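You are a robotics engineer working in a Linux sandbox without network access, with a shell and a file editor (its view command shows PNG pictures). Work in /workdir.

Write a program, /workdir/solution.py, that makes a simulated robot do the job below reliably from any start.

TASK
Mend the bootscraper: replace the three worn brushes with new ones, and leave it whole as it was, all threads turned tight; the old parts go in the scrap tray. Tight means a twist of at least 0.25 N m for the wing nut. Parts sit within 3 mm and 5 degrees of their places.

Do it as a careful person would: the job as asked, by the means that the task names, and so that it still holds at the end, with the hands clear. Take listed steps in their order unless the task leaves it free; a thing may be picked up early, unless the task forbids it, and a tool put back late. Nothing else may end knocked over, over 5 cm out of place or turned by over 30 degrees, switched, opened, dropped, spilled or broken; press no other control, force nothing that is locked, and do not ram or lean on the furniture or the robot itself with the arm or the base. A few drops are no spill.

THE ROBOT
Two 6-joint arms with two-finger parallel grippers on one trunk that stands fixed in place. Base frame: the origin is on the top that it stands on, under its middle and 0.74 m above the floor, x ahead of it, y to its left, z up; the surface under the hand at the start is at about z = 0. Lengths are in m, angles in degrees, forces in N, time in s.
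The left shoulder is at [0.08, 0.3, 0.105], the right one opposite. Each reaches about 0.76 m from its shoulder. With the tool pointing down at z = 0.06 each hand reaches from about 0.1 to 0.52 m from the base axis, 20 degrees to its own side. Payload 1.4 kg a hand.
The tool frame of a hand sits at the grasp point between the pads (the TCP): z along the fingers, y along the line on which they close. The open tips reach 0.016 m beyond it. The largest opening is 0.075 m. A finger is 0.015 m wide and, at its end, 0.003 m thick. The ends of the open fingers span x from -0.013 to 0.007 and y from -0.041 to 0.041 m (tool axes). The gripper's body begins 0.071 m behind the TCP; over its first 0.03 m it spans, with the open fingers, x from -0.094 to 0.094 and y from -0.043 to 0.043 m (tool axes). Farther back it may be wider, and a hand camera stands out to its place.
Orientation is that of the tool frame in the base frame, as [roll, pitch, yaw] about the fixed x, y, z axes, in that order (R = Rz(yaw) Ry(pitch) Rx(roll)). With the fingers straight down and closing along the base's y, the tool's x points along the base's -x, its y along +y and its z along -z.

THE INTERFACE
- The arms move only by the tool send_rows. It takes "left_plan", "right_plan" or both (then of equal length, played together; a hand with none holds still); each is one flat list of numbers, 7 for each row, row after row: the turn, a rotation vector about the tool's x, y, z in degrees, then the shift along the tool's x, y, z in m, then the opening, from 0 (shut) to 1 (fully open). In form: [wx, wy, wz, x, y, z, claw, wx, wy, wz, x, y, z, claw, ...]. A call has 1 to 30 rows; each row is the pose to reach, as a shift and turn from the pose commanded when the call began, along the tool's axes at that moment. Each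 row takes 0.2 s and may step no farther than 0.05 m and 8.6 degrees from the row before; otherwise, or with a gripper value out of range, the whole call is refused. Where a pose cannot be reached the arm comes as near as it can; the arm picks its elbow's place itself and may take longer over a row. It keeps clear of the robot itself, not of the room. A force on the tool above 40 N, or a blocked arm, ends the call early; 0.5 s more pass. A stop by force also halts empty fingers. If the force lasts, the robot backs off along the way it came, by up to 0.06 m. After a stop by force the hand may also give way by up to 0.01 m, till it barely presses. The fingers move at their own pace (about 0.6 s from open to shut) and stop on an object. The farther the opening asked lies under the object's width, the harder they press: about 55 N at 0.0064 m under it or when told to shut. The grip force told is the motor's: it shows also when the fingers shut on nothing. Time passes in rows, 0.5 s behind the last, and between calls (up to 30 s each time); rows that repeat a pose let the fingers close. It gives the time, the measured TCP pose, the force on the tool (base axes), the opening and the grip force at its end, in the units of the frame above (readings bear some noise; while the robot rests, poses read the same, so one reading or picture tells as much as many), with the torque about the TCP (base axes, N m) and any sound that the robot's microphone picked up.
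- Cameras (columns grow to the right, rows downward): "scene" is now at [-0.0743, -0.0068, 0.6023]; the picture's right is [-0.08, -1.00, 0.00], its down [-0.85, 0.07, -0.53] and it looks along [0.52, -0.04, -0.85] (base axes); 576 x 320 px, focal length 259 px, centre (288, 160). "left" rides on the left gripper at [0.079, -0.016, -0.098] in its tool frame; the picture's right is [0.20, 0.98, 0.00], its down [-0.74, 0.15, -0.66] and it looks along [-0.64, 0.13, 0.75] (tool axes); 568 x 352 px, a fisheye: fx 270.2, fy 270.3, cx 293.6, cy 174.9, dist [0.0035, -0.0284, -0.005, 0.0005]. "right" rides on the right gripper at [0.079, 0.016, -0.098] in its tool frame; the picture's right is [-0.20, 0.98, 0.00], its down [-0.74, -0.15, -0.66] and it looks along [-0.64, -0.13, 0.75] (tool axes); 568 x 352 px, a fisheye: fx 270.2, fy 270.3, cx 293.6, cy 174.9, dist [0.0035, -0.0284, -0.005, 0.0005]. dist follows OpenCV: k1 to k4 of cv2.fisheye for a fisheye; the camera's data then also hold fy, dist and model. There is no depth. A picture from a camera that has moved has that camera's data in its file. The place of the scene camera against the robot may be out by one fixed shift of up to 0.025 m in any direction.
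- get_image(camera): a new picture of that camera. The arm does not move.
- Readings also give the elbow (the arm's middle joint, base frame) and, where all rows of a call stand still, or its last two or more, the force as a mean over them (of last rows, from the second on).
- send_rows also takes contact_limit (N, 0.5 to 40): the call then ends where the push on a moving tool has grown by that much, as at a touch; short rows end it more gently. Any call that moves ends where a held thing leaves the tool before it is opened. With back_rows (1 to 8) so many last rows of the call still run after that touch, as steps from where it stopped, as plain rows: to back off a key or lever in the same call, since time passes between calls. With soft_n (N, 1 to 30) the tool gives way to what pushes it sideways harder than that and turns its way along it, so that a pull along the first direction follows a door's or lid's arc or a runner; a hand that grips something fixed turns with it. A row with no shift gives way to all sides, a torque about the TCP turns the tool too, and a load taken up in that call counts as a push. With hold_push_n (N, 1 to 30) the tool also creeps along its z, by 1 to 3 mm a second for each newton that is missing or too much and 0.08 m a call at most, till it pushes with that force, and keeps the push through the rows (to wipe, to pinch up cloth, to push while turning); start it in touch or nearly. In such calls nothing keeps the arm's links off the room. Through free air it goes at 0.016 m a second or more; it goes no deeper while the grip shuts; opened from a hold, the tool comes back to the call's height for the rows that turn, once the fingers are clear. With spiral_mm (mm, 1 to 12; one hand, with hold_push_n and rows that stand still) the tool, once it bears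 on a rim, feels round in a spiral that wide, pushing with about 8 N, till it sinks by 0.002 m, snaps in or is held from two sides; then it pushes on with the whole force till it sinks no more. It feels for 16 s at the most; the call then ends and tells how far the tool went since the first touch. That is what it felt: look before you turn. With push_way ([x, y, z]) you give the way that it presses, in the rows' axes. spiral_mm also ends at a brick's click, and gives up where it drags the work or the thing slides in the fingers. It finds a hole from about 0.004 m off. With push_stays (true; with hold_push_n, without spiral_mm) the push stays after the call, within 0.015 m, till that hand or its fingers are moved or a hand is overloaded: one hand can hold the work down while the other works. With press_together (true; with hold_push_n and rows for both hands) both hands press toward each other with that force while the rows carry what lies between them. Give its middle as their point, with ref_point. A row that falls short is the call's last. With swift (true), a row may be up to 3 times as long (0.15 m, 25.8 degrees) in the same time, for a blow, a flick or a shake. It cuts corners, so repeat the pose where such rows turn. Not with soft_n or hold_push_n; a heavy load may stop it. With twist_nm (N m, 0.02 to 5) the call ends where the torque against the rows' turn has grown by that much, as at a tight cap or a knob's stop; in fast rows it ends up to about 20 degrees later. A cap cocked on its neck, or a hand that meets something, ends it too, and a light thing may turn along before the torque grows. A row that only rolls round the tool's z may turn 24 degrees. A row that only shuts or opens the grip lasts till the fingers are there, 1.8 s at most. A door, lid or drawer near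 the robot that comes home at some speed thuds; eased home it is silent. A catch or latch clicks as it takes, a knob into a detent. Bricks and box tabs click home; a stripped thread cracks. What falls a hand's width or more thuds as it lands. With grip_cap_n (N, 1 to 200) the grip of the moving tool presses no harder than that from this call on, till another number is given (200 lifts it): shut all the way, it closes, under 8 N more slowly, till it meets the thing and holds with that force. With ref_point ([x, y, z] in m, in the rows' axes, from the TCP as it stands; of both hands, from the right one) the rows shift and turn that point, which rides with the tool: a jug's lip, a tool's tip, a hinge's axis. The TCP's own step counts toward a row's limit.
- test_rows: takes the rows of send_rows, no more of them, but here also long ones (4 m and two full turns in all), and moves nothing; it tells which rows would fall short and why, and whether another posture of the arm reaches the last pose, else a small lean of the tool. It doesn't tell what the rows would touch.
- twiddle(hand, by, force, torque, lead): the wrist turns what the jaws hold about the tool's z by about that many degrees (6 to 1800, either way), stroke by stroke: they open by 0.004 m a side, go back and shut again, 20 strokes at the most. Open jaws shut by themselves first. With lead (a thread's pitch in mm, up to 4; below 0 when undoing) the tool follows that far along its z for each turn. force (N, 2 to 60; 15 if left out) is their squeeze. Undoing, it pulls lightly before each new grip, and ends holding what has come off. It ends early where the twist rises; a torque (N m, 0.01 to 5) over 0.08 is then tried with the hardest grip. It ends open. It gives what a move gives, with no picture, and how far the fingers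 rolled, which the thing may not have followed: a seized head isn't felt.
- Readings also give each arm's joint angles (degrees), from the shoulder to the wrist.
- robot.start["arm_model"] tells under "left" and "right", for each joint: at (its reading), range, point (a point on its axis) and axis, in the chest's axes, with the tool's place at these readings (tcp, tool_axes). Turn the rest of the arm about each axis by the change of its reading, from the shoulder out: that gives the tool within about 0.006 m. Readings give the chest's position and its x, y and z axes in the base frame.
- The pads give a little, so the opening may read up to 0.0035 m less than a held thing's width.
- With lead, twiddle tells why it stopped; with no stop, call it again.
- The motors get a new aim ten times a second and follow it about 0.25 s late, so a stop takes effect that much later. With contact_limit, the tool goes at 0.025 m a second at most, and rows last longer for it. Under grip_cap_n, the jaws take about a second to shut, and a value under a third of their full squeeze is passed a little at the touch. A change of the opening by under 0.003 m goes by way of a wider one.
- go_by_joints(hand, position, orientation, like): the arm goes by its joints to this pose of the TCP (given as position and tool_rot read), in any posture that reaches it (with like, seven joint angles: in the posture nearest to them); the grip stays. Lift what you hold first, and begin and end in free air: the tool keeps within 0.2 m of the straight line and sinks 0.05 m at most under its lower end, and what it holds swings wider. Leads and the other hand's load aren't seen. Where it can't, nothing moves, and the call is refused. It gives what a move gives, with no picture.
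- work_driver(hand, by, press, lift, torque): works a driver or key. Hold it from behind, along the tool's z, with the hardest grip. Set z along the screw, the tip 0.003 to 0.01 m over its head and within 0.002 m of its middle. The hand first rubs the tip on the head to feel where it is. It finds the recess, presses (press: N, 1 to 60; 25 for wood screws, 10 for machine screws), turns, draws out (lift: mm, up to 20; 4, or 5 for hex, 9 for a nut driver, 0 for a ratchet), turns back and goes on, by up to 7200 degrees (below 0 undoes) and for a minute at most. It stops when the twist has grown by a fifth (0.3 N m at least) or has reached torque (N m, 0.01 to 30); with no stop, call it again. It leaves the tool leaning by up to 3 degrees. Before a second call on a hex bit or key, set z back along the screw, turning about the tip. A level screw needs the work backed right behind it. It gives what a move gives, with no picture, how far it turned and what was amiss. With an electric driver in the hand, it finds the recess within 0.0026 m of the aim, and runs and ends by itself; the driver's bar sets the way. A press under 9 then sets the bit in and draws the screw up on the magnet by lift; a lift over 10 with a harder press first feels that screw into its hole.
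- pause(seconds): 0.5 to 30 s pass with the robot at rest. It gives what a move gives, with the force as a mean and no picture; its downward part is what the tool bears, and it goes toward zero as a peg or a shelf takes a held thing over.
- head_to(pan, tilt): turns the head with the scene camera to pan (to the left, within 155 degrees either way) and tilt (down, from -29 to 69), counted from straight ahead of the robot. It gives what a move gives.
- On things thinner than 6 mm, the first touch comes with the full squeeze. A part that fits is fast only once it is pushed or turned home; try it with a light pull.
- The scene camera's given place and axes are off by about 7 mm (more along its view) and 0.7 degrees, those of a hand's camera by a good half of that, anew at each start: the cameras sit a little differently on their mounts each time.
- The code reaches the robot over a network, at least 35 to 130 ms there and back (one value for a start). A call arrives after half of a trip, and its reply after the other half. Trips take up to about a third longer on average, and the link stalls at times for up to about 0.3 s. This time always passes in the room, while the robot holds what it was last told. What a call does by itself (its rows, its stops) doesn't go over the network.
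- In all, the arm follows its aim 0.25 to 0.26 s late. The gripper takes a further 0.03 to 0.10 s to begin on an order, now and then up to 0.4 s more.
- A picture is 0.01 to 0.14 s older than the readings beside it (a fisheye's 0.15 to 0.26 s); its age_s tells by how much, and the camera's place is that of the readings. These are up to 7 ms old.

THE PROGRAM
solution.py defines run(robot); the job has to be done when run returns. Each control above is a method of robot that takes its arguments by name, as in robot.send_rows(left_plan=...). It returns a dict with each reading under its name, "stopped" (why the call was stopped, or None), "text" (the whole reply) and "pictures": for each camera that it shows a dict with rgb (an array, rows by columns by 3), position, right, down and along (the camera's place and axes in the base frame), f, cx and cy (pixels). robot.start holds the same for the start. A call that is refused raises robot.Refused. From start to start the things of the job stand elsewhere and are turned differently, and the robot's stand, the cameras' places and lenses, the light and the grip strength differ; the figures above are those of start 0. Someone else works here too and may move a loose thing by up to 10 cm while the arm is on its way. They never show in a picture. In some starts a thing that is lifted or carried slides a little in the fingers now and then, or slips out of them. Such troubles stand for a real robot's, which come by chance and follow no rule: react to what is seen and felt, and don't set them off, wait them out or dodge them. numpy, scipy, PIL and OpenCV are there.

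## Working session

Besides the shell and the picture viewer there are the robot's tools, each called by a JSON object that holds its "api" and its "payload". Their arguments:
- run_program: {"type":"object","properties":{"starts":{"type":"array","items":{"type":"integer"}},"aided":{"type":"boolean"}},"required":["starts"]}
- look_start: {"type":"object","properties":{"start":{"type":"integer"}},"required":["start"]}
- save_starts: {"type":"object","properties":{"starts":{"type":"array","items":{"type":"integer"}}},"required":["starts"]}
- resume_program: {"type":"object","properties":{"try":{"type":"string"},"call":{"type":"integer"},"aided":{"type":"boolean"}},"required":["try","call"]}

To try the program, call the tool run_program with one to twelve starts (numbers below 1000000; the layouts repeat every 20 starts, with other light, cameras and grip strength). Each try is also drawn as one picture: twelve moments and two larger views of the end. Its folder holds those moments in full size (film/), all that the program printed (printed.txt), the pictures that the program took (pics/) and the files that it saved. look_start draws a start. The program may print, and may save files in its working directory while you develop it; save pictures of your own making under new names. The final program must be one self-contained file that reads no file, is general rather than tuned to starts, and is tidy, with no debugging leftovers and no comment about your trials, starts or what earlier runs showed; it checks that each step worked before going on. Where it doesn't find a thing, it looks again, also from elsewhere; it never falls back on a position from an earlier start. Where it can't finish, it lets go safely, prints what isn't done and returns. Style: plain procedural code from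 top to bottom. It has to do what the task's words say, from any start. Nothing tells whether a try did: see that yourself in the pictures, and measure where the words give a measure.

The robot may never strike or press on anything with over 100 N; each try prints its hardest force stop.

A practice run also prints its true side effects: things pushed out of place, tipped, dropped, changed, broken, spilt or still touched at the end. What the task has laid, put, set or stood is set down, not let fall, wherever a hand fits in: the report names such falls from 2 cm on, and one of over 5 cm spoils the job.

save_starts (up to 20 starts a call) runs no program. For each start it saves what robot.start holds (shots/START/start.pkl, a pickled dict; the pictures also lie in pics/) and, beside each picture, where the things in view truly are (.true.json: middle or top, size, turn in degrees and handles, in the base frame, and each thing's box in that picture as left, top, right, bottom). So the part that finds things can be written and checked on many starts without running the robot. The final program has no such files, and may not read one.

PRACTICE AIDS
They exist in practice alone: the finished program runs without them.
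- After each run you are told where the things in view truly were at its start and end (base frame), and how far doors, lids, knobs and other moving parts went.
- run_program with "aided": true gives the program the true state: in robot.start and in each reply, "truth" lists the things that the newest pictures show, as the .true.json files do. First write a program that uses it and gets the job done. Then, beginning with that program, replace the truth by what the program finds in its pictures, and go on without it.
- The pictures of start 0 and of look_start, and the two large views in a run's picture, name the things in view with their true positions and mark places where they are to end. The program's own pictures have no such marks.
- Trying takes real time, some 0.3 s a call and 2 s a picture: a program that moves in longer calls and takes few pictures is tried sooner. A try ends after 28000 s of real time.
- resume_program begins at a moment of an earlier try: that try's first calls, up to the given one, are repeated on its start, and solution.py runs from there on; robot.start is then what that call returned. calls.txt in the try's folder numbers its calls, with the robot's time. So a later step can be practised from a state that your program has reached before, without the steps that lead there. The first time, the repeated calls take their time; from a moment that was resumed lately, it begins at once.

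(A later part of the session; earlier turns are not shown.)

```bash
cd /workdir/dev; sed -n 561,1120p fin.py
```

```text
    arm.update(motors=motors, slack=np.clip(arm["slack"] + arm["motors"] - motors, -BACKLASH, BACKLASH))
    arm["q"] = motors + arm["slack"] + sag(arm, motors)
    arm["gap"] = reply[name + "_finger_gap"]
    arm["squeeze"] = reply[name + "_gripper_force"]
    arm["force"] = np.array(reply[name + "_ft_force"])
    arm["moment"] = np.array(reply[name + "_moment"])


# ---------------------------------------------------------------- what is where
# One Kalman filter holds the errors of both arms and of the scene camera, and the places (x, y, yaw) of the things.
# For each arm: joint offsets, play in the joints, the shift and tilt of its stand, and the camera's place on its mount.

OFFSETS, PLAY, SHIFT, TILT, CAMERA = slice(0, 6), slice(6, 12), slice(12, 15), slice(15, 17), slice(17, 23)
SCENE = np.arange(46, 52)
PLAY_SD = np.array([0.07, 0.05, 0.05, 0.08, 0.12, 0.1])
ARM_SD = np.r_[0.8, 0.2, 0.25, 3, 2.5, 3.5, PLAY_SD, [0.03] * 3, 0.006, 0.007, [0.0035] * 3, [0.004] * 3]
SHOULDER_DROOP, STAND_TILT = 1.0, -0.0165    # usual errors: degrees in the second joint, radians about y
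MISFIT_SD = np.r_[0, 0, 0, 0.4, 0.4, 0.4, [0] * 6, [0.002] * 3, [0] * 8, 0.001, 0.001, 0.4]
SCENE_SD = np.r_[[0.016] * 3, [0.008] * 3]
SIGHT_SD = np.r_[[0.00015] * 3, [0.0012] * 3]
MOUNT = {"left": pose(rot([-0.5998, -0.4878, 1.3035]), [0.0786, -0.0162, -0.0973]),
         "right": pose(rot([-0.5153, -0.6327, 1.6894]), [0.0786, 0.0162, -0.0973])}

# A finger in mm, measured from its pad: two hulls around it, and the edges that the camera sees against the table.
FINGER_HULLS = [[(-8, 0, 16), (8, 0, 16), (8, 3, 16), (-8, 3, 16), (8, 8, -12), (8, 0, -12), (-28, 0, -12)],
                [(8, 8, -12), (8, 0, -12), (-28, 0, -12), (8, 26, -55), (12, 26, -72), (9, 0, -72), (-52, 0, -47),
                 (-40, 28, -63)]]
FINGER_EDGES = [([(-4.0, 0, 15.9), (-14.1, 0, 5.5), (-40.7, 0, -31.6)],
                 [(7, 1.5, 18.8), (7, 7.1, -11.9), (7, 21.8, -47.3)]),
                ([(-4.1, 0, 17.1), (-15.4, 0, 7.1), (-36.6, 0, -34.1)],
                 [(7, 1.0, 21.1), (7, 7.1, -12.4), (7, 23.0, -50.3)])]

S = {}


def begin(robot):
    """Set up the filter. The arms' readings of the tool's position are right in their rest posture."""
    S.update(robot=robot, things={}, x=np.zeros(52), P=np.diag(np.r_[ARM_SD, ARM_SD, SCENE_SD] ** 2))
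    S["arms"] = {name: new_arm(robot.start, name) for name in SIDE}
    for k, arm in enumerate(S["arms"].values()):
        arm.update(index=23 * k + np.arange(23), load=None, home=False, snags=[])
        S["x"][arm["index"][[OFFSETS.start + 1, TILT.start + 1]]] = SHOULDER_DROOP, STAND_TILT
        confirm(lambda x: tool(arm, x), arm["index"], np.array([0.002, 0.002, 0.004, 1, 1, 1]))


def mount(arm, x=None):
    return MOUNT[arm["name"]] @ nudge((S["x"] if x is None else x)[arm["index"]][CAMERA])


def stand(arm, errors):
    R, shoulder = rot([*errors[TILT], 0]), arm["points"][0]
    return pose(R, errors[SHIFT] + shoulder - R @ shoulder)


def tool(arm, x=None, q=None):
    """Where the tool really is."""
    errors = (S["x"] if x is None else x)[arm["index"]]
    return stand(arm, errors) @ forward(arm, (arm["q"] if q is None else q) + errors[OFFSETS] + errors[PLAY])[0]


def eye(pic, x=None):
    """Where the camera really was when it took this picture."""
    x = S["x"] if x is None else x
    if pic["arm"]:
        return tool(pic["arm"], x, pic["q"]) @ mount(pic["arm"], x)
    return shift(*x[SCENE[:3]]) @ pic["given"] @ pose(rot(x[SCENE[3:]]))


def joints_for(arm, T, near=None):
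    """The joint readings at which the tool is really at T, and the degrees left to the nearest limit.

    A nearly straight elbow counts as a limit, since the arm then sways."""
    errors = S["x"][arm["index"]]
    q, solved = inverse(arm, inv(stand(arm, errors)) @ T, near)
    q = q - errors[OFFSETS] - errors[PLAY]
    return q, min(*(q - arm["range"][:, 0]), *(arm["range"][:, 1] - q), (q[2] - 30) / 6) if solved else -99.0


def enter(name, kind, host=None, seat=None):
    """Enter a thing. Its host is the thing it sits on, the hand that holds it, or None; seat is its pose there."""
    S["things"][name] = dict(kind, name=name, index=len(S["x"]) + np.arange(3), host=host, seat=seat, lost=False,
                             askew=False, tight=False, misses=0, alarms=0)
    S["x"], S["P"] = np.pad(S["x"], (0, 3)), np.pad(S["P"], (0, 3))


def put(name, T, sd, sd_yaw):
    """Note that a thing lies by itself at T, known to within sd (m) and sd_yaw (degrees)."""
    S["things"][name].update(host=None, rest=inv(flat(T)) @ T)
    i = S["things"][name]["index"]
    S["x"][i] = T[0, 3], T[1, 3], heading(T)
    S["P"][i, :] = S["P"][:, i] = 0
    doubt(name, sd, sd_yaw)


def doubt(name, sd, sd_yaw):
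    i = S["things"][name]["index"]
    S["P"][i, i] += np.square([sd, sd, sd_yaw])


def place(name, x=None):
    thing = S["things"][name]
    if thing["host"] in SIDE:
        return tool(S["arms"][thing["host"]], x) @ thing["seat"]
    if thing["host"]:
        return place(thing["host"], x) @ thing["seat"]
    px, py, yaw = (S["x"] if x is None else x)[thing["index"]]
    return shift(px, py) @ turn(z=yaw) @ thing["rest"]


def hosted(host):
    return [name for name, thing in S["things"].items() if thing["host"] == host]


def resting():
    """The things whose places are known and that no hand holds."""
    return [name for name, thing in S["things"].items() if thing["host"] not in SIDE and not thing["lost"]]


def loose_parts():
    """The parts that lie by themselves at known places."""
    return [name for name in resting() if not S["things"][name]["host"] and "width" in S["things"][name]]


def assembly(name, key="boxes"):
    """The boxes or marks of a thing and of all that sits on it."""
    parts = [S["things"][part] for part in hosted(name)]
    return S["things"][name][key] + [(*b[:3], b[3] * (part["kind"] == "side brush"))
                                     for part in parts for b in moved(part["seat"], part[key])]


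def observe(model, index, match, least, sd=SIGHT_SD):
    """Match model(state), a pose in the camera's frame, to a picture. Returns the share matched.

    The filter is updated if that is at least least."""
    prior, H = model(S["x"]), np.zeros((6, len(S["x"])))
    for i in index:
        x = S["x"].copy()
        x[i] += 1e-4
        H[:, i] = unnudge(inv(prior) @ model(x)) / 1e-4
    covariance = H @ S["P"] @ H.T + np.diag(sd ** 2)
    T, after, share = match(prior, covariance)
    change, info = unnudge(inv(prior) @ T), inv(covariance)
    surprise = change @ info @ change
    if surprise > 60:
        return 0.0
    if share >= least:
        gain = S["P"] @ H.T @ info
        S["x"] = S["x"] + gain @ change
        S["P"] = S["P"] - gain @ (covariance - after) @ gain.T
    return share


def confirm(model, index, sd):
    """Note that model(state), a pose, is right as it stands to within sd."""
    observe(model, index, lambda prior, covariance: (prior, inv(inv(covariance) + np.diag(sd ** -2.0)), 1.0), 1)


def finger_points(hull, opening, side):
    corners = (np.array(hull) / 1000 + [0, opening / 2, 0]) * [1, side, 1]
    return np.concatenate([(t * corners[:, None] + (1 - t) * corners).reshape(-1, 3) for t in (0.25, 0.5)])


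def scene_photo(pic=None):
    pic = classify(dict(pic or S["robot"].get_image(camera="scene")["pictures"]["scene"]))
    u, _, vt = np.linalg.svd(np.c_[pic["right"], pic["down"], pic["along"]])
    pic.update(arm=None, index=SCENE, given=pose(u @ vt, pic["position"]))
    pic["camera"] = eye(pic)
    return pic


def masked(arm, pic, opening, load):
    """A picture from this hand's camera, with the hand itself and this load masked out."""
    hidden = np.zeros(pic["rgb"].shape[:2], np.uint8)
    solids = [finger_points(hull, opening, side) for hull in FINGER_HULLS for side in (-1, 1)]
    for points in solids + [apply(load["seat"], cloud([b])) for b in (load["boxes"] if load else [])]:
        uv = pixels(pic, apply(inv(mount(arm)), points))
        cv2.fillConvexPoly(hidden, cv2.convexHull(np.round(uv).astype(np.int32)), 1)
    hidden[292:, 120:480] = 1
    v, u = np.indices(hidden.shape)
    hidden[np.hypot(u - pic["cx"], v - pic["cy"]) > 272] = 1
    return dict(pic, arm=arm, index=arm["index"], q=arm["q"], camera=tool(arm) @ mount(arm),
                hidden=cv2.dilate(hidden, cv2.getStructuringElement(cv2.MORPH_ELLIPSE, (11, 11))) > 0)


def photo(arm):
    """A picture from this hand's camera, once the arm is at rest. It also tells how the load sits in the fingers."""
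    update(S["robot"].pause(seconds=0.5))
    check_load(arm)
    pic = classify(dict(S["robot"].get_image(camera=arm["name"])["pictures"][arm["name"]]))
    pic = masked(arm, pic, arm["gap"], None)
    if arm["load"] and arm["load"]["slides"]:
        see_load(pic)
    return masked(arm, pic, arm["gap"], arm["load"])


def see_fingers(pic):
    """Find the camera's place on the hand from the outline of the open fingers."""
    arm, pic = pic["arm"], dict(pic, hidden=np.zeros_like(pic["hidden"]))
    points, directions = [], []
    for side, (pad_edge, back_edge) in zip((arm["side"], -arm["side"]), FINGER_EDGES):
        for edge, counts, outward in (pad_edge, (4, 25), -side), (back_edge, (14, 18), side):
            corners = (np.array(edge) / 1000 + [0, arm["gap"] / 2, 0]) * [1, side, 1]
            for a, b, count in zip(corners, corners[1:], counts):
                points += [a + t * (b - a) for t in np.linspace(0, 1, count + 2)[1:-1]]
                directions += [outward * (b - a)] * count
    points, directions = np.array(points), np.array(directions)

    def shape(T):
        return points, edge_normals(pic, T, points, directions), np.full(len(points), DARK)

    return observe(lambda x: inv(mount(arm, x)), arm["index"][CAMERA], lambda *prior: fit(pic, *prior, shape), 0.7) >= 0.7


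def surroundings(pic, name):
    """All that is at rest but this thing and what sits on it, in the camera's frame."""
    back = inv(eye(pic))
    return [(back @ place(other), S["things"][other]["boxes"]) for other in resting()
            if name not in (other, S["things"][other]["host"])]


def features(pic, name):
    """Functions from a thing's pose in the camera's frame to its outline and its tufts, with all else in the way."""
    boxes, others = assembly(name), surroundings(pic, name)
    gaps = S["things"][name]["kind"] == "new brush" and (lambda T: find_gaps(pic, T, [(T, boxes), *others]))
    return lambda T: outline(pic, T, boxes, others), gaps


def sighting(pic, name):
    """A thing's pose in the camera's frame as a function of the state, and the states that it depends on."""
    return lambda x: inv(eye(pic, x)) @ place(name, x), np.r_[pic["index"], S["things"][name]["index"]]


def see(pic, name, least):
    """Find a standing thing in the picture by its outline, near where it is expected. Returns the share matched.

    If it matches clearly better with the arm some mm further off than was thought, that is taken to be so."""
    (model, index), before = sighting(pic, name), (S["x"], S["P"].copy())
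    sd = SIGHT_SD * (12 if name == "tray" else 1)

    def match(*prior):
        return fit(pic, *prior, *features(pic, name))

    share = observe(model, index, match, least, sd)
    if share < 0.85 and pic["arm"]:
        first, (S["x"], S["P"]) = (S["x"], S["P"]), before
        S["P"][index, index] += MISFIT_SD ** 2
        second = observe(model, index, match, least, sd)
        if second < max(share + 0.08, least):
            S["x"], S["P"] = first
        share = second if second >= share + 0.08 else share
    return share


def measure(pic, name, sd, drops=(None,)):
    """A part's pose by this picture alone, tried from these depths under its expected place, and the share matched."""
    prior = inv(eye(pic)) @ place(name)
    results = [fit(pic, prior, np.diag(sd ** 2), *features(pic, name), None if drop is None else prior @ shift(z=-drop))
            for drop in drops]
    T, _, share = max(results, key=lambda result: result[2])
    return eye(pic) @ T, share


def see_load(pic):
    """Measure where a held brush sits in the fingers, since it may have slid down in them."""
    arm, thing = pic["arm"], pic["arm"]["load"]
    T, share = measure(pic, thing["name"], np.r_[0.0015, 0.001, 0.005, 0.01, 0.04, 0.01], thing["slides"])
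    if share > (0.6 if thing["kind"] == "new brush" else 0.4):
        thing["seat"] = inv(tool(arm)) @ T


# ---------------------------------------------------------------- moving

def update(reply):
    """Take in a reply. The play of a joint that has moved is unknown again."""
    for arm in S["arms"].values():
        before = arm["q"]
        take_readings(arm, reply)
        kept = np.exp(-np.abs(arm["q"] - before) / 2)
        i = arm["index"][PLAY]
        S["x"][i] *= kept
        S["P"][i, :] *= kept[:, None]
        S["P"][:, i] *= kept
        S["P"][i, i] += (1 - kept ** 2) * PLAY_SD ** 2
    return reply


def holds(arm, width, play=0.004):
    return abs(arm["gap"] - width) < play and arm["squeeze"] > 5


def lose_track(name):
    """Note that a part is no longer held or seated, but lies somewhere near where it was."""
    thing = S["things"][name]
    if thing["host"] in SIDE:
        S["arms"][thing["host"]]["load"] = None
    put(name, place(name), 0.003, 3)
    thing["lost"] = True


def check_load(arm):
    """Raise Trouble if the load has left the fingers, or hangs in them otherwise than it was taken."""
    thing = arm["load"]
    if thing and not holds(arm, arm["held gap"], 0.0025):
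        update(S["robot"].pause(seconds=1))
        if arm["gap"] < 0.002 or arm["squeeze"] < 5:
            lose_track(thing["name"])
            raise Trouble("the %s slipped out of the fingers" % thing["name"])
        if not holds(arm, arm["held gap"], 0.0025):
            arm["held gap"] = arm["gap"]
            thing.update(askew=thing["askew"] or thing["kind"] != "worn brush",
                         seat=thing["seat"] @ shift(z=-thing["width"] / 3))
            raise Trouble("the %s has shifted in the fingers" % thing["name"])


def plan_for(arm, aims):
    """Joint aims as rows, with rotation vectors that run on past half a turn."""
    plan, turned = [], np.zeros(3)
    for aim in aims:
        row = unnudge(inv(arm["sent"]) @ forward(arm, aim)[0])
        turned = row[3:] * (1 - 2 * np.pi / norm(row[3:])) if norm(row[3:] - turned) > np.pi else row[3:]
        plan += [*np.degrees(turned), *row[:3], np.clip(arm["opening"] / OPEN, 0, 1)]
    return {arm["name"] + "_plan": [float(v) for v in plan]}


def settle(arm):
    """Make the pose where the arm is its commanded pose."""
    position, orientation, angles = arm["told"]
    try:
        update(S["robot"].go_by_joints(hand=arm["name"], position=position, orientation=orientation, like=angles))
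    except S["robot"].Refused:
        return
    arm["aim"] = inverse(arm, pose_from(position, orientation), arm["motors"])[0]
    arm.update(sent=forward(arm, arm["aim"])[0], jolted=False)


def send(arm, aims, opening=None, **options):
    """Send joint aims as rows. Returns why the arm was stopped, or None."""
    arm.update(opening=arm["opening"] if opening is None else opening, home=False)
    rows, last, scale = [], arm["aim"], 3 if options.get("swift") else 1
    for aim in aims:
        distance, degrees = apart(forward(arm, last)[0], forward(arm, aim)[0])
        rows += list(np.linspace(last, aim, int(max(distance / 0.047, degrees / 8.3) / scale) + 2)[1:])
        last = aim
    for first in range(0, len(rows), 30):
        try:
            reply = update(S["robot"].send_rows(**plan_for(arm, rows[first:first + 30]), **options))
        except S["robot"].Refused as refusal:
            raise Trouble("a move was refused: %s" % refusal)
        arm["aim"] = rows[first:first + 30][-1]
        arm["sent"] = forward(arm, arm["aim"])[0]
        stopped = reply["stopped"] or next((key for key in reply if "out of reach" in key), None)
        if stopped:
            arm.update(aim=arm["motors"], sent=arm["read"], jolted=True)
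        if stopped and not reply["stopped"]:
            settle(arm)
        check_load(arm)
        if stopped:
            return stopped
    return None


def strain(arm, q, press=0.0):
    """How far the motors must be aimed past q to bear the hand and its load, and to press down with this force."""
    T, J = forward(arm, q)
    weight = np.array([0, 0, arm["load"]["weight"] if arm["load"] else 0])
    lever = T[:3, :3] @ arm["load"]["seat"][:3, 3] if arm["load"] else np.zeros(3)
    return J.T @ np.r_[weight - [0, 0, press], np.cross(lever, weight)] / STIFFNESS - sag(arm, q)


def follow_joints(arm, path, opening=None, press=0.0, **options):
    """Follow joint readings, one a row, aiming ahead of friction and load."""
    q, aims = arm["q"], []
    lead = arm["aim"] - q - strain(arm, q)
    for goal in path:
        lag = FRICTION + BACKLASH + DRAG * (reach(arm, forward(arm, goal)[0]) - 0.2)
        lead = np.clip(lead + 8 * (goal - q), -lag, lag)
        aims.append(np.clip(goal + lead + strain(arm, goal, press), *(arm["range"] + [0.2, -0.2]).T))
        q = goal
    return send(arm, aims, opening, **options)


def leaned(arm, T, margin=2.0, near=None):
    """The joint readings for T, with the tool leaned away from the shoulder, or else towards it, till T is reached."""
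    out = rad(bearing(arm, T @ shift(z=-0.18)))
    for way in 1, -1:
        angle = 0.0
        while angle < 55:
            tilt = rot(way * rad(angle) * np.array([np.sin(out), -np.cos(out), 0]))
            q, left = joints_for(arm, pose(tilt @ T[:3, :3], T[:3, 3]), near)
            if left >= margin:
                return q
            angle += np.clip((margin - left) / 1.5, 0.1, 5)
    raise Trouble("the %s hand cannot reach %s" % (arm["name"], T[:3, 3].round(2)))


def joint_path(arm, poses, margin):
    path = [arm["q"]]
    for T in poses:
        path.append(leaned(arm, T, margin, path[-1]))
    return path[1:]


def follow(arm, poses, opening=None, **options):
    """Follow true tool poses, one a row."""
    return follow_joints(arm, joint_path(arm, poses, 0.8), opening, **options)


def line(A, B, step):
    """Poses in a straight line from just after A to B."""
    distance, degrees = apart(A, B)
    return [blend(A, B, t) for t in np.linspace(0, 1, int(max(distance, degrees / 240) / step) + 2)[1:]]


def go(arm, *goals, step=0.02, **options):
    """Go straight from pose to pose."""
    stopped = follow(arm, [T for A, B in zip((tool(arm), *goals), goals) for T in line(A, B, step)], **options)
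    return stopped


def grip(arm, opening, force=200):
    return send(arm, [arm["aim"]], opening, grip_cap_n=force)


def ease(arm, poses):
    """The degrees left to the nearest limit in any of these poses."""
    return min(min(margin, 105 - abs(q[5])) for q, margin in (joints_for(arm, T) for T in poses))


def within_reach(arm, poses):
    return all(ease(arm, [T]) > 2 for T in poses)


def allowed(arm, poses):
    """Whether the wrist has room at these poses, and the robot's own check lets the arm pass through them."""
    if wrist_room(arm, poses).min() < 0:
        return False
    make_way(arm)
    stops = [arm["aim"], *(leaned(arm, T) for T in poses)]
    path = [q for a, b in zip(stops, stops[1:]) for q in np.linspace(a, b, 7)[1:]]
    text = S["robot"].test_rows(**plan_for(arm, path))["text"]
    return "every row is in reach" in text


# ---------------------------------------------------------------- keeping clear

BODY = np.r_[cloud([box((-0.094, 0.094), (-0.043, 0.043), (-0.11, -0.071), DARK)], 0.018),
             cloud([box((-0.085, 0), (-0.04, 0.04), (-0.2, -0.135), DARK)], 0.04)]
ROBOT = [box((-0.1, 0.05), (-0.05, 0.05), (0, 0.7), UNKNOWN), box((-1, -0.04), (-1, 1), (0, 0.005), UNKNOWN)] + [
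    part for y in (-0.3, 0.3) for part in (box((0.02, 0.1), (y - 0.105, y + 0.105), (0, 0.02), UNKNOWN),
                                           box((0, 0.115), (y - 0.055, y + 0.055), (0, 0.16), UNKNOWN))]
LEAFLET = [box((0.135, 0.4), (-0.31, 0.31), (0, 0.5), UNKNOWN)]
TABLE_TOP = [(np.eye(4), [box((-1, 1), (-1, 1), (-1, 0), TABLE)])]
MAP_CELL, MAP_SIZE = 0.004, 500


def hand_points(opening, end=0.01):
    """Points all over the hand, up to this far beyond the TCP."""
    fingers = np.concatenate([finger_points(hull, opening, side) for hull in FINGER_HULLS for side in (-1, 1)])
    return np.r_[BODY, np.unique(fingers[fingers[:, 2] < end].round(4), axis=0)]


def bulk(arm, opening):
    """Points all over the hand and what it holds."""
    held = [apply(arm["load"]["seat"], cloud(arm["load"]["boxes"]))] if arm["load"] else []
    return np.concatenate([hand_points(opening), *held])


def table_end(side):
    """How far the table goes on to this side, by the scene camera's place as it is known by now."""
    camera = eye(S["ends"][side])
    ray = camera[:3, :3] @ S["ends"][side]["ray"]
    return camera[1, 3] - camera[2, 3] * ray[1] / ray[2]


def wrist_room(arm, poses):
    """For each pose, the room between the table's end and the wrist's housing, which stands out from the arm."""
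    x, y = (spread(poses, [(0, 0, -0.185)])[:, 0, :2] - arm["points"][0][:2]).T
    return arm["side"] * (table_end(arm["side"]) - arm["points"][0][1] - y - 0.04 * y / np.hypot(x, y)) - 0.06


def obstacles():
    """The robot's own stand, what lies beyond the table's ends, and the things at rest: poses with boxes."""
    beyond = [box((-1, 1), (end, 3 * end), (0, 1), UNKNOWN) for end in (table_end(1), table_end(-1))]
    return [(np.eye(4), ROBOT + beyond)] + [(place(name), S["things"][name]["boxes"]) for name in resting()]


def spread(poses, points):
    """These points at each of these poses."""
    poses = np.array(poses)
    return points @ poses[:, :3, :3].transpose(0, 2, 1) + poses[:, None, :3, 3]


def clearance(poses, points, reserved=()):
    """For each pose, how near these points come to an obstacle."""
    points, room = spread(poses, points), np.full(len(poses), 0.1)
    for T, boxes in [*reserved, *obstacles()]:
        x, y, z = np.moveaxis(apply(inv(T), points), -1, 0)
        for low, high, _, _ in boxes:
            gaps = [np.abs(v - (a + b) / 2) - (b - a) / 2 for v, a, b in zip((x, y, z), low, high)]
            room = np.minimum(room, np.maximum(np.maximum(gaps[0], gaps[1]), gaps[2]).min(1))
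    return room


def intrusion(poses, points):
    """For each pose, how far these points reach into the space behind the bootscraper, where its leaflet leans."""
    if "base" not in S["things"]:
        return np.zeros(len(poses))
    x, y, z = np.moveaxis(spread(inv(place("base")) @ poses, points), -1, 0)
    return np.maximum(np.minimum(x - 0.125 - 0.7 * z, 0.31 - np.abs(y)).max(1), 0)


def cells(points):
    return np.clip(points[..., :2] / MAP_CELL + MAP_SIZE / 2 + 0.5, 0, MAP_SIZE - 1).astype(np.int32)


def other_arm(arm):
    return S["arms"]["left" if arm["name"] == "right" else "right"]


def relief():
    """A map of the heights of the obstacles."""
    heights = np.zeros((MAP_SIZE, MAP_SIZE), np.float32)
    solids = [apply(T, cloud([b], 9)) for T, boxes in obstacles() for b in boxes]
    for corners in sorted(solids, key=lambda corners: corners[:, 2].max()):
        cv2.fillConvexPoly(heights, cv2.convexHull(cells(corners)), corners[:, 2].max())
    return heights


def skyline():
    """A map of the heights at which a hand and its load pass safely over the table."""
    return cv2.dilate(relief(), cv2.getStructuringElement(cv2.MORPH_ELLIPSE, (7, 7))) + 0.022


def lack_of_height(sky, poses, points):
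    """For each pose, by how much it would have to rise for these points to be above the skyline."""
    points = spread(poses, points)
    x, y = np.moveaxis(cells(points), -1, 0)
    return (sky[y, x] - points[..., 2]).max(1)


def yaw_of(arm, T):
    """The tool's yaw, counted the way round that the wrist takes."""
    return bearing(arm, T) + wrap(heading(T @ turn(y=180)) - bearing(arm, T))


def route(arm, A, B, via, share, sky, points):
    """Poses from above A to above B, as low as is safe, with this share of the turn done at via. Returns cost, poses."""
    yaws, knots = [yaw_of(arm, A), yaw_of(arm, B)], np.array([[*A[:2, 3], 0], [*via, share], [*B[:2, 3], 1]])
    first, last = (turn(z=-yaw)[:3, :3] @ T[:3, :3] for yaw, T in zip(yaws, (A, B)))
    tilt, steps = rotvec(first.T @ last), [knots[:1]]
    for a, b in zip(knots, knots[1:]):
        degrees = (b - a)[2] * np.hypot(yaws[1] - yaws[0], np.degrees(norm(tilt)))
        steps.append(np.linspace(a, b, 2 * int(max(norm((b - a)[:2]) / 0.034, degrees / 7.5) + 0.99) + 1)[1:])
    x, y, t = np.concatenate(steps).T
    yaw, poses = np.interp(t, [0, 1], yaws), np.tile(np.eye(4), (len(t), 1, 1))
    poses[:, :3, :3] = (Rotation.from_rotvec(np.outer(rad(yaw), [0, 0, 1])).as_matrix() @ first
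                        @ Rotation.from_rotvec(np.outer(t, tilt)).as_matrix())
    poses[:, 0, 3], poses[:, 1, 3] = x, y
    need = np.pad(lack_of_height(sky, poses, points), 1)
    need, poses, yaw = np.max([need[:-2], need[1:-1], need[2:]], 0)[::2], poses[::2], yaw[::2]
```

```bash
cd /workdir/dev; sed -n 1121,1680p fin.py
```

```text
    z = np.clip(need, 0 if arm["load"] else np.clip(min(A[2, 3], B[2, 3]), 0.1, 0.15), 0.22)
    z[0], z[-1] = max(z[0], A[2, 3]), max(z[-1], B[2, 3])
    poses[:, 2, 3] = z = (z - 0.025 * np.abs(np.subtract.outer(range(len(z)), range(len(z))))).max(1)
    out = poses[:, :2, 3] - arm["points"][0][:2]
    far, wrist = norm(out, axis=1), np.abs(yaw - np.degrees(np.arctan2(out[:, 1], out[:, 0])))
    stretch = far + 1.25 * np.maximum(z, 0.06) - 0.34 * (out * poses[:, :2, 2]).sum(1) / far - 0.52
    crowding = 0.2 - norm(poses[:, :2, 3] - other_arm(arm)["read"][:2, 3], axis=1)
    faults = (need - z, 0.17 - far, (wrist - 102) / 500, stretch / 4, crowding, intrusion(poses, points),
              -wrist_room(arm, poses))
    heights = np.r_[z, np.arange(z[0], A[2, 3], -0.03), np.arange(z[-1], B[2, 3], -0.03)]
    return (0.04 + heights ** 2 * (16 if arm["load"] else 1)).sum() + 30 * np.maximum(faults, 0).sum(), list(poses)


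def way_to(arm, T, opening=None):
    """Joint readings along the cheapest of many routes through free air to T, or None."""
    A, sky, points = tool(arm), skyline(), bulk(arm, max(opening or 0, arm["gap"]))
    routes, best = [(0, [A])], (np.inf, None)
    if norm((T - A)[:2, 3]) > 0.025 or apart(A, T)[1] > 15:
        vias = [(A + T)[:2, 3] / 2 + (x, y) for x in ticks(0.19, 0.06) for y in ticks(0.19, 0.06)] + [A[:2, 3], T[:2, 3]]
        routes = sorted((route(arm, A, T, via, share, sky, points) for via in vias for share in (0, 0.5, 1)),
                        key=lambda choice: choice[0])
    for cost, poses in routes[:25]:
        if cost < best[0]:
            rise = line(A, poses[0], 0.03) if poses[0][2, 3] > A[2, 3] + 0.003 else []
            try:
                path = joint_path(arm, rise + poses[1:] + line(poses[-1], T, 0.03), 2)
            except Trouble:
                continue
            true = np.array([tool(arm, q=q) for q in path])
            cruise = slice(len(rise), len(rise) + len(poses) - 2)
            lack = np.maximum(lack_of_height(sky, true, points), 0)[cruise]
            if cost + 30 * lack.sum() < best[0] and (lack.sum() < 0.02 or clearance(true, points)[cruise].min() > 0):
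                best = cost + 30 * lack.sum(), path
    return best[1]


def travel(arm, T, opening=None):
    if arm["jolted"]:
        settle(arm)
    path = way_to(arm, T, opening)
    if not path:
        raise Trouble("the %s arm finds no way to %s" % (arm["name"], T[:3, 3].round(2)))
    path = [arm["q"], *path]
    stopped = follow_joints(arm, path[1:], opening)
    if stopped or apart(tool(arm), T)[0] > 0.015:
        arm["snags"] += [T, tool(arm)]
        got = norm(path - arm["q"], axis=1).argmin()
        follow_joints(arm, path[max(got - 4, 0):max(got, 1) if stopped else -1][::-1])
        raise Trouble("the %s arm was held up on its way" % arm["name"])


def snagged(arm, T):
    """Whether the arm has been held up at about this place, or on its way there."""
    return any(apart(T, snag)[0] < 0.05 for snag in arm["snags"])


def go_home(arm):
    if not arm["home"]:
        T = shift(0.2, arm["side"] * np.clip(abs(table_end(arm["side"])) - 0.15, 0.3, 0.44), 0.15)
        travel(arm, T @ down(yaw=bearing(arm, T)))
        arm["home"] = True


def make_way(arm):
    go_home(other_arm(arm))


# ---------------------------------------------------------------- finding things

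def spots(pics, kind, centre, radius, z=0.0, marks=None):
    """Poses at which the pictures show a thing of this kind, best first."""
    if not kind["marks"]:
        found = [hit for pic in pics if pic["arm"] for hit in spot_nut(pic, centre, min(radius, 0.15), z, 0.35)]
    else:
        found = spot(pics, marks or kind["marks"], kind["period"], centre, radius, z, kind.get("least", 0.3))
    return [T for _, T in found if -0.05 < T[0, 3] < 0.75 and table_end(-1) - 0.1 < T[1, 3] < table_end(1) + 0.1]


def can_look(arm, T, sky, points):
    """Whether these points of the hand and its load have room at T."""
    return (0.15 < reach(arm, T) < 0.55 and lack_of_height(sky, [T], points)[0] < 0.005 and not intrusion([T], points)[0]
            and wrist_room(arm, [T])[0] > 0 and not snagged(arm, T))


def views(centre):
    """Ever more pictures of the table: from the head, then from the hands, beginning near this point."""
    for arm in S["arms"].values():
        go_home(arm)
    yield scene_photo()
    posts = [(arm, shift(*arm["points"][0][:2]) @ turn(z=yaw) @ down(distance, 0, 0.15)) for arm in S["arms"].values()
             for distance, step in ((0.2, 45), (0.33, 30)) for yaw in range(-90, 91, step)]
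    visited = []
    for arm, T in sorted(posts, key=lambda post: norm(post[1][:2, 3] - centre)):
        if (all(apart(T, other)[0] > 0.1 for other in visited) and can_look(arm, T, skyline(), bulk(arm, OPEN))
                and allowed(arm, [T])):
            visited.append(T)
            travel(arm, T)
            yield photo(arm)


def respot(pic, name, radius):
    """Search a picture for a standing thing within this radius of where it was."""
    thing, was, least = S["things"][name], place(name), 0.55 if pic["arm"] else 0.35
    twins = [place(other) for other in resting() if other != name and S["things"][other]["kind"] == thing["kind"]]
    for T in spots([pic], thing, was[:2, 3], radius, was[2, 3], assembly(name, "marks")):
        if all(apart(T, twin)[0] > apart(T, was)[0] for twin in twins):
            before, turned = (S["x"].copy(), S["P"].copy()), heading(was) - heading(T)
            put(name, T @ turn(z=turned - wrap(turned, thing["period"])), 0.1, 30)
            sd = 0.01 if thing["marks"] else 0.0005
            confirm(*sighting(pic, name), np.array([sd, sd, 1, 1, 1, rad(4)]))
            if not thing["marks"] or see(pic, name, least) >= least or not thing["sharp"]:
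                return True
            S["x"], S["P"] = before
    return False


def recognise(pic, name):
    """Whether the picture shows a thing: a part anywhere near, the base or the tray about where it was."""
    thing = S["things"][name]
    if "width" in thing:
        return respot(pic, name, 0.05) or respot(pic, name, 0.2)
    least = max(0.65 - 0.1 * thing["misses"], 0.45)
    if see(pic, name, least) >= least:
        return True
    doubt(name, 0.006, 2)
    return see(pic, name, least + 0.1) >= least + 0.1


def watch_neighbours(pic, name):
    """Note it if the picture shows that a loose brush near this part has been moved."""
    for other in loose_parts():
        thing, was = S["things"][other], place(other)
        if other != name and thing["sharp"] and not thing["askew"] and apart(was, place(name))[0] < 0.25:
            before = S["x"].copy(), S["P"].copy()
            if not respot(pic, other, 0.12) or apart(was, place(other))[0] < 0.02:
                S["x"], S["P"] = before


def vagueness(pic, goal):
    """How ill a picture taken from there would tell where goal lies on the base (m)."""
    seen = inv(eye(pic)) @ place("base")
    edges, normals, colours = features(pic, "base")[0](seen)
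    edges, normals = edges[colours == BLUE], normals[colours == BLUE]
    prior_info = np.diag(np.r_[0.01, 0.01, 0.005, 0.015, 0.015, 0.04] ** -2.0)
    info = align(pic, seen, edges, normals, pixels(pic, apply(seen, edges)), seen, prior_info, 1)[1]
    lever = np.c_[np.eye(3), -cross_matrix(apply(inv(place("base")), goal[:3, 3]))]
    return np.sqrt(np.trace(lever @ inv(info) @ lever.T))


def lookouts(arm, name, goal, opening):
    """Poses near goal for looking at a thing, best first. A load is kept level and low."""
    sky, points, options, wide = skyline(), bulk(arm, opening), [], name == "base"
    pic = masked(arm, S["robot"].start["pictures"][arm["name"]], opening, arm["load"])
    level = flat(goal @ turn(y=180)) @ shift(z=goal[2, 3])
    hand = inv(level) @ goal if arm["load"] else down(lean=-10)
    poses = [level @ shift(-back, aside, up) @ turn(z=yaw) @ hand for back in (0.04, 0.08, 0.12, 0.18, 0)[:4 + wide]
             for up in (0.08, 0.055, 0.04)[:3 if wide or arm["load"] else 1:1 + wide]
             for aside in (0, 0.07, -0.07, 0.14, -0.14)[:1 + 4 * wide] for yaw in (0, 30, -30)[:1 + 2 * wide]]
    costs = [apart(T, goal)[0] / 150 + apart(T, goal)[1] / 80000 + bool(arm["load"]) * (T - goal)[2, 3] / 40
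             for T in poses]
    for k in np.argsort(costs):
        if poses[k][2, 3] > 0.2 or len(options) > 2 and costs[k] + 0.001 > min(options)[0]:
            continue
        try:
            pic["q"] = leaned(arm, poses[k])
        except Trouble:
            continue
        T = tool(arm, q=pic["q"])
        if can_look(arm, T, sky, points):
            options.append((costs[k] + (vagueness(pic, goal) if wide else 0), len(options), T))
    return [T for _, _, T in sorted(options)]


def find(arm, name, goal, opening=None):
    """Go and find a thing on which the hand is to work at goal. If it is not near its place, raise Trouble."""
    make_way(arm)
    thing, was = S["things"][name], place(name)
    options = lookouts(arm, name, goal, opening or arm["gap"]) if thing["marks"] else []
    options, looks = options[:12] + [shift(z=thing.get("hover", 0.08)) @ goal], 0
    for T in options:
        if looks < 2 and (T is options[-1] or allowed(arm, [T])):
            travel(arm, T, opening)
            looks += 1
            pic = photo(arm)
            if recognise(pic, name):
                break
    else:
        if "width" in thing:
            lose_track(name)
        elif any(respot(pic, name, 0.25) for pic in views(was[:2, 3])):
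            thing["misses"] += 1
        else:
            raise Missing("the %s is nowhere to be seen" % name)
        raise Trouble("the %s was not at its place" % name)
    if "width" in thing:
        watch_neighbours(pic, name)
    else:
        thing["misses"] = 0
    distance, degrees = apart(was, place(name))
    if distance > 0.025 or degrees > (12 if thing["marks"] else 35):
        raise Trouble("the %s was not at its place" % name)


def check_place(arm, name):
    """Take a last look from close by, and raise Trouble if the thing is no longer where it was found.

    The wider view counts for more, once it has shown twice over that the thing is there after all."""
    thing, pic, was = S["things"][name], photo(arm), place(name)
    if thing["sharp"]:
        there = see(pic, name, 0.7) > 0.4
    else:
        there = any(apart(T, was)[0] < 0.02 for T in spots([pic], thing, was[:2, 3], 0.03, was[2, 3]))
    thing["alarms"] = 0 if there else (thing["alarms"] + 1) % 3
    if thing["alarms"]:
        doubt(name, 0.005, 2)
        raise Trouble("the %s has been moved" % name)


def end_in_view(pics, side):
    """The ray in which the last picture shows the end of the bare table beside a shoulder."""
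    ys = side * np.arange(0.42, 0.8, 0.005)
    bare = np.max([overhead(pic, pic["maps"][GREY], np.arange(-0.02, 0.03, 0.005), ys, 0) for pic in pics], 0)
    end = ys[np.argmax(np.r_[bare.mean(1)[:-1], 0] < 0.3)] - 0.015 * side
    return dict(arm=None, given=pics[-1]["given"], ray=apply(inv(eye(pics[-1])), (0, end, 0)))


def survey():
    """Gauge the hand cameras, and find the bootscraper, the tray and the new brushes."""
    pics = [scene_photo(S["robot"].start["pictures"]["scene"])]
    update(S["robot"].head_to(pan=0, tilt=60))
    pics.append(scene_photo())
    S["ends"] = {side: end_in_view(pics, side) for side in (1, -1)}
    for arm in S["arms"].values():
        go(arm, shift(z=0.05) @ tool(arm), step=0.03)
        for x in 0.2, 0.24, 0.17:
            travel(arm, down(0.22, 0.3 * arm["side"], 0.16))
            go(arm, down(x, 0.3 * arm["side"], 0.11, 0, -15), step=0.03)
            if see_fingers(photo(arm)):
                break
        go_home(arm)
    sides = [mark for seat in SIDE_SEATS.values() for mark in moved(seat, SIDE_BRUSH["marks"][:1])]
    wanted = [(["base"], BASE, BASE["marks"] + sides), (["tray"], TRAY, None),
              (["new brush %d" % k for k in (1, 2, 3)], NEW_BRUSH, None)]
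    for pic in views((0.35, 0.3)):
        pics.append(pic)
        for names, kind, marks in wanted:
            found = [] if names[0] in S["things"] else spots(pics, kind, (0.33, 0.05), 0.6, 0, marks)
            for name, T in zip(names, found if len(found) >= len(names) else []):
                enter(name, kind)
                put(name, T, 0.03, 4)
        if all(names[0] in S["things"] for names, _, _ in wanted):
            break
    else:
        raise Missing("the bootscraper, the tray or a new brush is nowhere to be seen")
    for k, seat in enumerate(SOLE_SEATS):
        enter("worn brush %d" % (k + 1), WORN_BRUSH, "base", seat)
    for side in SIDE:
        enter(side + " side brush", SIDE_BRUSH, "base", SIDE_SEATS[side])
        enter(side + " wing nut", NUT, "base", NUT_SEATS[side])
    for name in hosted(None):
        respot(pics[2], name, 0.02)
    try:
        find(nearer_arm(place("tray")), "tray", shift(*place("tray")[:3, 3]) @ down(0, 0, 0.03))
    except Trouble as trouble:
        recover(trouble)


# ---------------------------------------------------------------- searching for a part that fell

LOOKALIKES = {WOOD: (WOOD, WORN, UNKNOWN), BROWN: (WOOD, WORN, UNKNOWN), GREEN: (GREEN,), DARK: (DARK, WORN, UNKNOWN),
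              STEEL: (DARK, UNKNOWN)}


def corners_of(thing):
    return np.concatenate([corners for corners, _ in thing["solids"]])


def size_of(thing):
    """The middle of a part, half its height and half its length."""
    low, high = corners_of(thing).min(0), corners_of(thing).max(0)
    return (low + high) / 2, (high - low)[2] / 2, high[0]


def skin(thing, count, random):
    """Points evenly spread over a part's surface, counted from its middle: points, normals, colours."""
    hulls, samples = [ConvexHull(corners) for corners, _ in thing["solids"]], []
    for hull, (corners, colour) in zip(hulls, thing["solids"]):
        faces = corners[hull.simplices]
        areas = np.cumsum(norm(np.cross(faces[:, 1] - faces[:, 0], faces[:, 2] - faces[:, 0]), axis=1) / 2)
        chosen = np.searchsorted(areas, np.arange(0, hull.area * 0.999, sum(h.area for h in hulls) / count))
        points = (random.dirichlet([1, 1, 1], len(chosen))[:, :, None] * faces[chosen]).sum(1)
        normals = hull.equations[chosen, :3]
        raised = np.c_[points + 1e-4 * normals, np.ones(len(points))]
        outside = np.all([(raised @ h.equations.T).max(1) > 0 for h in hulls], 0)
        bore = (colour == STEEL) & (norm(points[:, :2], axis=1) < 0.0042)
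        samples.append(np.c_[points, normals, np.full(len(points), colour)][outside & ~bore])
    points, normals, colours = np.split(np.concatenate(samples).astype(np.float32), [3, 6], 1)
    return points - size_of(thing)[0].astype(np.float32), normals, colours[:, 0].astype(int)


def evidence(pic, name, centre):
    """Add to a picture how far off the known things are, and where it shows the part's colours (1) or not (-1)."""
    height, width = pic["hidden"].shape
    uv = np.stack(np.meshgrid(np.arange(0.5, width, 2), np.arange(0.5, height, 2)), -1).reshape(-1, 2)
    scene = [(inv(eye(pic)) @ T, boxes) for T, boxes in [*obstacles(), (place("base"), LEAFLET)]]
    depth, expected = (v.reshape(height // 2, -1).repeat(2, 0).repeat(2, 1) for v in cast(scene, rays(pic, uv)))
    distance = norm(eye(pic)[:3, 3] - centre)
    gains = np.zeros((UNKNOWN, height, width), np.float32)
    for _, colour in S["things"][name]["solids"]:
        shown, alike = pic["maps"][colour], np.isin(expected, LOOKALIKES[colour]).astype(np.uint8)
        if colour == STEEL:
            shown = cv2.morphologyEx(shown, cv2.MORPH_TOPHAT, np.ones([int(0.022 * pic["f"] / distance)] * 2))
            shown *= 1 - cv2.dilate(pic["maps"][BLUE], np.ones((7, 7)))
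        gains[colour] = (shown * (2 - cv2.dilate(alike, np.ones((5, 5)))) - 1) * ~pic["hidden"]
    gains[:, [0, -1]] = gains[:, :, [0, -1]] = 0
    return dict(pic, camera=eye(pic), depth=depth, gains=gains, distance=distance)


def look_up(pic, X):
    """The rows and columns of points in the camera's frame, and whether nothing known hides them."""
    u, v = np.clip(pixels(pic, X.reshape(-1, 3)) + 0.5, 0, np.array(pic["depth"].shape[::-1]) - 1).astype(int).T
    v, u = v.reshape(X.shape[:-1]), u.reshape(X.shape[:-1])
    return v, u, pic["depth"][v, u] > norm(X, axis=-1) - 0.006


def hunches(pics, name, centre, radius):
    """Points on the table and the things where the pictures show most of a part's colours: values, points."""
    thing = S["things"][name]
    half, colours = size_of(thing)[1], [colour for _, colour in thing["solids"] if colour != DARK]
    x, y = np.meshgrid(centre[0] + ticks(radius, half / 6), centre[1] + ticks(radius, half / 6))
    points = np.stack([x, y, 0 * x], -1)
    ground = relief()[tuple(np.moveaxis(cells(points), -1, 0)[::-1])]
    points[..., 2] = ground + half
    shown, count = 0, 0.3
    for pic in pics:
        v, u, seen = look_up(pic, apply(inv(pic["camera"]), points))
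        gain = pic["gains"][colours].max(0)[v, u] * seen
        shown, count = shown + gain.clip(0, 1), count + np.abs(gain)
    values = cv2.GaussianBlur((shown / count) ** 2, (0, 0), 3)
    ok = (ground < 0.11) & (x > -0.04) & (x < 0.65)
    return values[ok], points[ok]


def rate(pics, ground, poses, points, normals, colours):
    """For each pose of a part, how much of it the pictures show, less what they deny and less if it does not rest.

    Steel shows where it mirrors the sky."""
    total = 0
    for pic in pics:
        T = (inv(pic["camera"]) @ poses).astype(np.float32)
        X, outward = spread(T, points), normals @ T[:, :3, :3].transpose(0, 2, 1)
        distance = norm(X, axis=2)
        facing = np.maximum(-(X * outward).sum(2) / distance, 0)
        up = pic["camera"][2, :3].astype(np.float32)
        shows = (colours != STEEL) | (X @ up / distance + 2 * facing * (outward @ up) > 0)
        v, u, seen = look_up(pic, X)
        total += (pic["gains"][colours, v, u] * seen * shows * facing * (pic["distance"] / distance) ** 2).mean(1)
    X = spread(poses, points)
    x, y = np.moveaxis(cells(X), -1, 0)
    sunk, raised = -X[..., 2].min(1), poses[:, 2, 3] - ground[y, x].max(1) - points[:, 2].max()
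    return 4 * total / len(pics) - 20 * np.maximum(sunk - 0.002, 0) - 15 * np.maximum(raised - 0.003, 0)


def locate(pics, name, centre, radius):
    """The best rating that a part gets from these pictures, any way up, and its pose then."""
    thing, random, ground = S["things"][name], np.random.default_rng(0), relief()
    (middle, half, length), pics = size_of(thing), [evidence(pic, name, centre) for pic in pics]
    values, points = hunches(pics, name, centre, radius)
    count, odds = 6000, values ** 3 + 1e-12
    angles = np.c_[random.uniform(0, 360, count), random.normal(0, 10, count), random.uniform(0, 360, count)]
    poses = np.tile(np.eye(4), (count, 1, 1))
    poses[:, :3, :3] = Rotation.from_euler("xyz", angles, degrees=True).as_matrix()
    poses[:, :3, 3] = points[random.choice(len(points), count, p=odds / odds.sum())]
    poses = poses[np.argsort(-rate(pics, ground, poses, *skin(thing, 150, random)))]
    for kept, samples, scale in [(60, 200, 1)] * 4 + [(30, 300, 0.5)] * 4 + [(10, 800, 0.25)] * 4 + [(3, 2500, 0.1)] * 5:
        steps = random.normal(0, scale, (kept, 30, 6)) * np.r_[0.4 * length, half, half, 1, [half / length] * 2] / 2
        steps *= random.random((kept, 30, 6)) < 0.5
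        steps[:, :4] = np.outer([0, 1, 2, 3], [0, 0, 0, np.pi / 2, 0, 0])
        steps[:, 4:6] = [0, 0, 0, 0, np.pi, 0], [0, 0, 0, 0, 0, np.pi]
        tried = np.array([[T @ nudge(step) for step in row] for T, row in zip(poses, steps)])
        ratings = rate(pics, ground, tried.reshape(-1, 4, 4), *skin(thing, samples, random)).reshape(kept, -1)
        poses = tried[range(kept), ratings.argmax(1)][np.argsort(-ratings.max(1))]
    return ratings.max(), poses[0] @ shift(*-middle)


def true_roll(pics, name, T):
    """A side brush's pose, rolled from T till its outline matches best: its ways of lying cover much the same area."""
    middle, covariance, results = shift(*size_of(SIDE_BRUSH)[0]), np.diag(np.r_[[0.005] * 3, 0.05, 0.03, 0.04] ** 2), []
    for guess in (T @ middle @ turn(x=roll) @ inv(middle) for roll in range(-45, 46, 15)):
        matches = [fit(pic, inv(eye(pic)) @ guess, covariance, *features(pic, name)) for pic in pics]
        change = np.mean([unnudge(inv(guess) @ eye(pic) @ match[0]) for pic, match in zip(pics, matches)], 0)
        results.append((sum(match[2] for match in matches), guess @ nudge(change)))
    return max(results, key=lambda result: result[0])[1]


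def close_ups(centre, length):
    """Pictures from several sides of a part that lies at centre."""
    sky, points, pics = skyline(), hand_points(OPEN), []
    for arm in sorted(S["arms"].values(), key=lambda arm: reach(arm, shift(*centre))):
        for aside in (-50, 0, 50) if len(pics) < 2 else ():
            facing = shift(*centre) @ turn(z=bearing(arm, shift(*centre)) + aside)
            for lean in 5, 15, 25, 35, -10:
                T = facing @ turn(y=-lean) @ down(-0.3 * length, 0, 0.03 + length)
                T = shift(z=np.clip(lack_of_height(sky, [T], points)[0], 0, 0.1)) @ T
                if can_look(arm, T, sky, points) and within_reach(arm, [T]) and allowed(arm, [T]):
                    travel(arm, T, OPEN)
                    pics.append(photo(arm))
                    see(pics[-1], "base", 0.7)
                    break
    return pics


def inspect(name, centre):
    """Look closely at a place, and again if the part shows off to one side. Returns its rating and pose."""
    (middle, _, length), found = size_of(S["things"][name]), (0.0, None)
    for _ in range(2):
        pics = close_ups(centre, length)
        found = locate(pics, name, centre, 0.08 + length) if pics else found
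        if pics and S["things"][name]["kind"] == "side brush" and 25 < tilt_of(found[1]) < 155:
            found = found[0], true_roll(pics, name, found[1])
        if found[0] < 0.08 or norm(apply(found[1], middle) - centre) < 0.02 + length / 4:
            break
        centre = apply(found[1], middle)
    return found


def guesses(name):
    """Ever more places where a lost part may lie, beginning under the place where it last was."""
    middle, half, _ = size_of(S["things"][name])
    was = apply(place(name), middle)
    was[2] = min(relief()[tuple(cells(was)[::-1])], SIDE_TOP) + half
    tried = [was]
    yield was
    for pic in views(was[:2]):
        values, points = hunches([evidence(pic, name, was)], name, was, 0.45)
        values /= 1 + (norm(points - was, axis=1) / 0.3) ** 2
        for least in 0.06, 0.2:
            values *= np.min([norm((points - other)[:, :2], axis=1) for other in tried], 0) > 0.05
            if values.max() > least:
                tried.append(points[values.argmax()])
                yield tried[-1]


def seat_at(thing, T):
    """The seat on the base that a part found at T is in, or None."""
    middle = size_of(thing)[0]
    for seat in ways_round(thing, SEATS[thing["kind"]]):
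        there = place("base") @ seat
        if (norm(apply(T, middle) - apply(there, middle)) < 0.01 and T[:3, 0] @ there[:3, 0] > 0.995
                and (tilt_of(T) < 25 or thing["kind"] == "worn brush")):
            return seat
    return None


def search(name):
    """Find a lost part, and note whether it is back in a seat, stands on the table or lies askew."""
    thing, rating, T = S["things"][name], 0.0, None
    for centre in guesses(name):
        rating, T = max((rating, T), inspect(name, centre), key=lambda found: found[0])
        if rating > min(0.15 + 0.05 * thing["misses"], 0.35) or rating > 0.15 and seat_at(thing, T) is not None:
            break
    if rating < 0.12:
        raise Missing("the %s is nowhere to be seen" % name)
    if thing["kind"] == "worn brush":
        middle = shift(*size_of(thing)[0])
        T = min((T @ middle @ turn(x=roll) @ inv(middle) for roll in (0, 90, 180, 270)), key=tilt_of)
    if thing["kind"] == "nut" and abs(T[2, 0]) < 0.5 < abs(T[2, 1]):
        T = T @ turn(z=-np.degrees(np.arctan(T[2, 0] / T[2, 1])))
    middle, half, _ = size_of(thing)
    stands = abs(apply(T, middle)[2] - half) < 0.008 and tilt_of(T) < 25 and thing["misses"] < 3
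    level = shift(*apply(T, middle)[:2]) @ turn(z=heading(T)) @ shift(*-middle[:2])
    put(name, level if stands else T, 0.002, 2)
    thing.update(lost=False, askew=not stands)
    if seat_at(thing, T) is not None:
        thing.update(host="base", seat=seat_at(thing, T), askew=False)


# ---------------------------------------------------------------- picking up and setting down

def frame(host):
    return place(host) if host else np.eye(4)


def nearer_arm(T):
    return min(S["arms"].values(), key=lambda arm: reach(arm, T))


def may_work(arm, T, slack=0.0):
    """Whether T is on this arm's side, or not too far across in front of the mast."""
    return arm is nearer_arm(T) or abs(bearing(arm, T)) < 71 + slack and reach(arm, T) < 0.6


def over_base(T):
    return bool(np.all(np.abs(apply(inv(place("base")), T[:3, 3])[:2]) < (0.11, 0.14)))


def ways_round(thing, seats):
    return [seat @ turn(z=yaw) for seat in seats for yaw in range(0, 360, thing["period"])]


def grip_pose(kind, x, yaw, lean):
    """The tool's pose on a part, with the ends of the pads at the part's gripping height."""
    pads = shift(y=kind["middle"]) @ turn(z=yaw) @ down(x, 0, kind["height"] + 0.00006 * abs(lean), 0, lean)
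    return pads @ shift(0.001, 0, -0.011)


def way_in(thing, T, G):
    """The poses of a tool that holds a part by G, from the mouth of the part's seat down to T."""
    pivot = turn(z=180 * (G[0, 0] > 0)) @ shift(0.092, 0.02)
    return [T @ pivot @ shift(x / 1000, y / 1000, z / 1000) @ turn(x=-roll, y=pitch) @ inv(pivot) @ G
            for x, y, z, roll, pitch in thing["way_in"]]


def fits(arm, thing, T, G, on_base, room=0.003):
    """With what ease the hand, holding a part at T by G, reaches into its seat and out; 0 if it lacks reach or room."""
    poses = [T @ G] + on_base * [shift(z=thing["entry"] + 0.008) @ T @ G, *way_in(thing, T, G)[:1]]
    if within_reach(arm, poses) and clearance(poses[:1], hand_points(thing["opening"]))[0] > room:
        return min(ease(arm, poses), 3.3)
    return 0


def can_descend(arm, T):
    return allowed(arm, [shift(z=0.06) @ T, T, shift(y=-0.012 * arm["side"]) @ T])


def choose_grip(name, host, seats):
    """A hand, its pose on the thing and its sideways tilt; if there is one, such that it also reaches a seat."""
    thing, T = S["things"][name], place(name)
    ends = [frame(host) @ seat for seat in seats]
    arms = [arm for arm in S["arms"].values() if may_work(arm, T, 3)]
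    if not seats and len(arms) > 1:
        arms = [arm for arm in arms if len(free_spots(thing, [arm])) > 30] or arms
    arms.sort(key=lambda arm: max(reach(arm, end) for end in [T, *ends]))
    offsets = np.roll(thing["offsets"], -(thing["misses"] // 2))
    grips, risks = [], []
    for lean in thing["leans"] + (() if thing["host"] else (-12, -25)):
        for G in (grip_pose(thing, x, yaw, lean) for x in offsets for yaw in (0, 180)):
            for tilt in (0,) if thing["host"] else (0, 5, -5, 10, -10, 14, -14):
                awkward = abs(tilt) / 5 + 2 * (abs(G[0, 3]) > 0.045) + max(-lean, 0) / 2
                grips.append((G, tilt))
                risks.append(round(100 * intrusion([T @ tilted(G, tilt)], BODY)[0] + awkward))
    for risk in sorted(set(risks)):
        choices = []
        for G, tilt, arm in ((*grips[k], arm) for k in np.flatnonzero(np.equal(risks, risk)) for arm in arms):
            here = fits(arm, thing, T, tilted(G, tilt), over_base(T), 0.003 - abs(tilt) / 5000)
            if here:
                steep = G[2, 2] < -0.92 + 0.06 * (thing["period"] == 360)
                there = max(fits(arm, thing, end, G, host == "base") if steep else 0 for end in ends) if ends else here
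                choices.append((-min(here, there) - here / 100, len(choices), arm, G, tilt))
        for _, _, arm, G, tilt in sorted(choices):
            if can_descend(arm, T @ tilted(G, tilt)):
                return arm, G, tilt
    for arm in S["arms"].values():
        go_home(arm)
    if thing["misses"]:
        lose_track(name)
    raise Trouble("no hand can take hold of the %s" % name)


def tilted(G, tilt):
```

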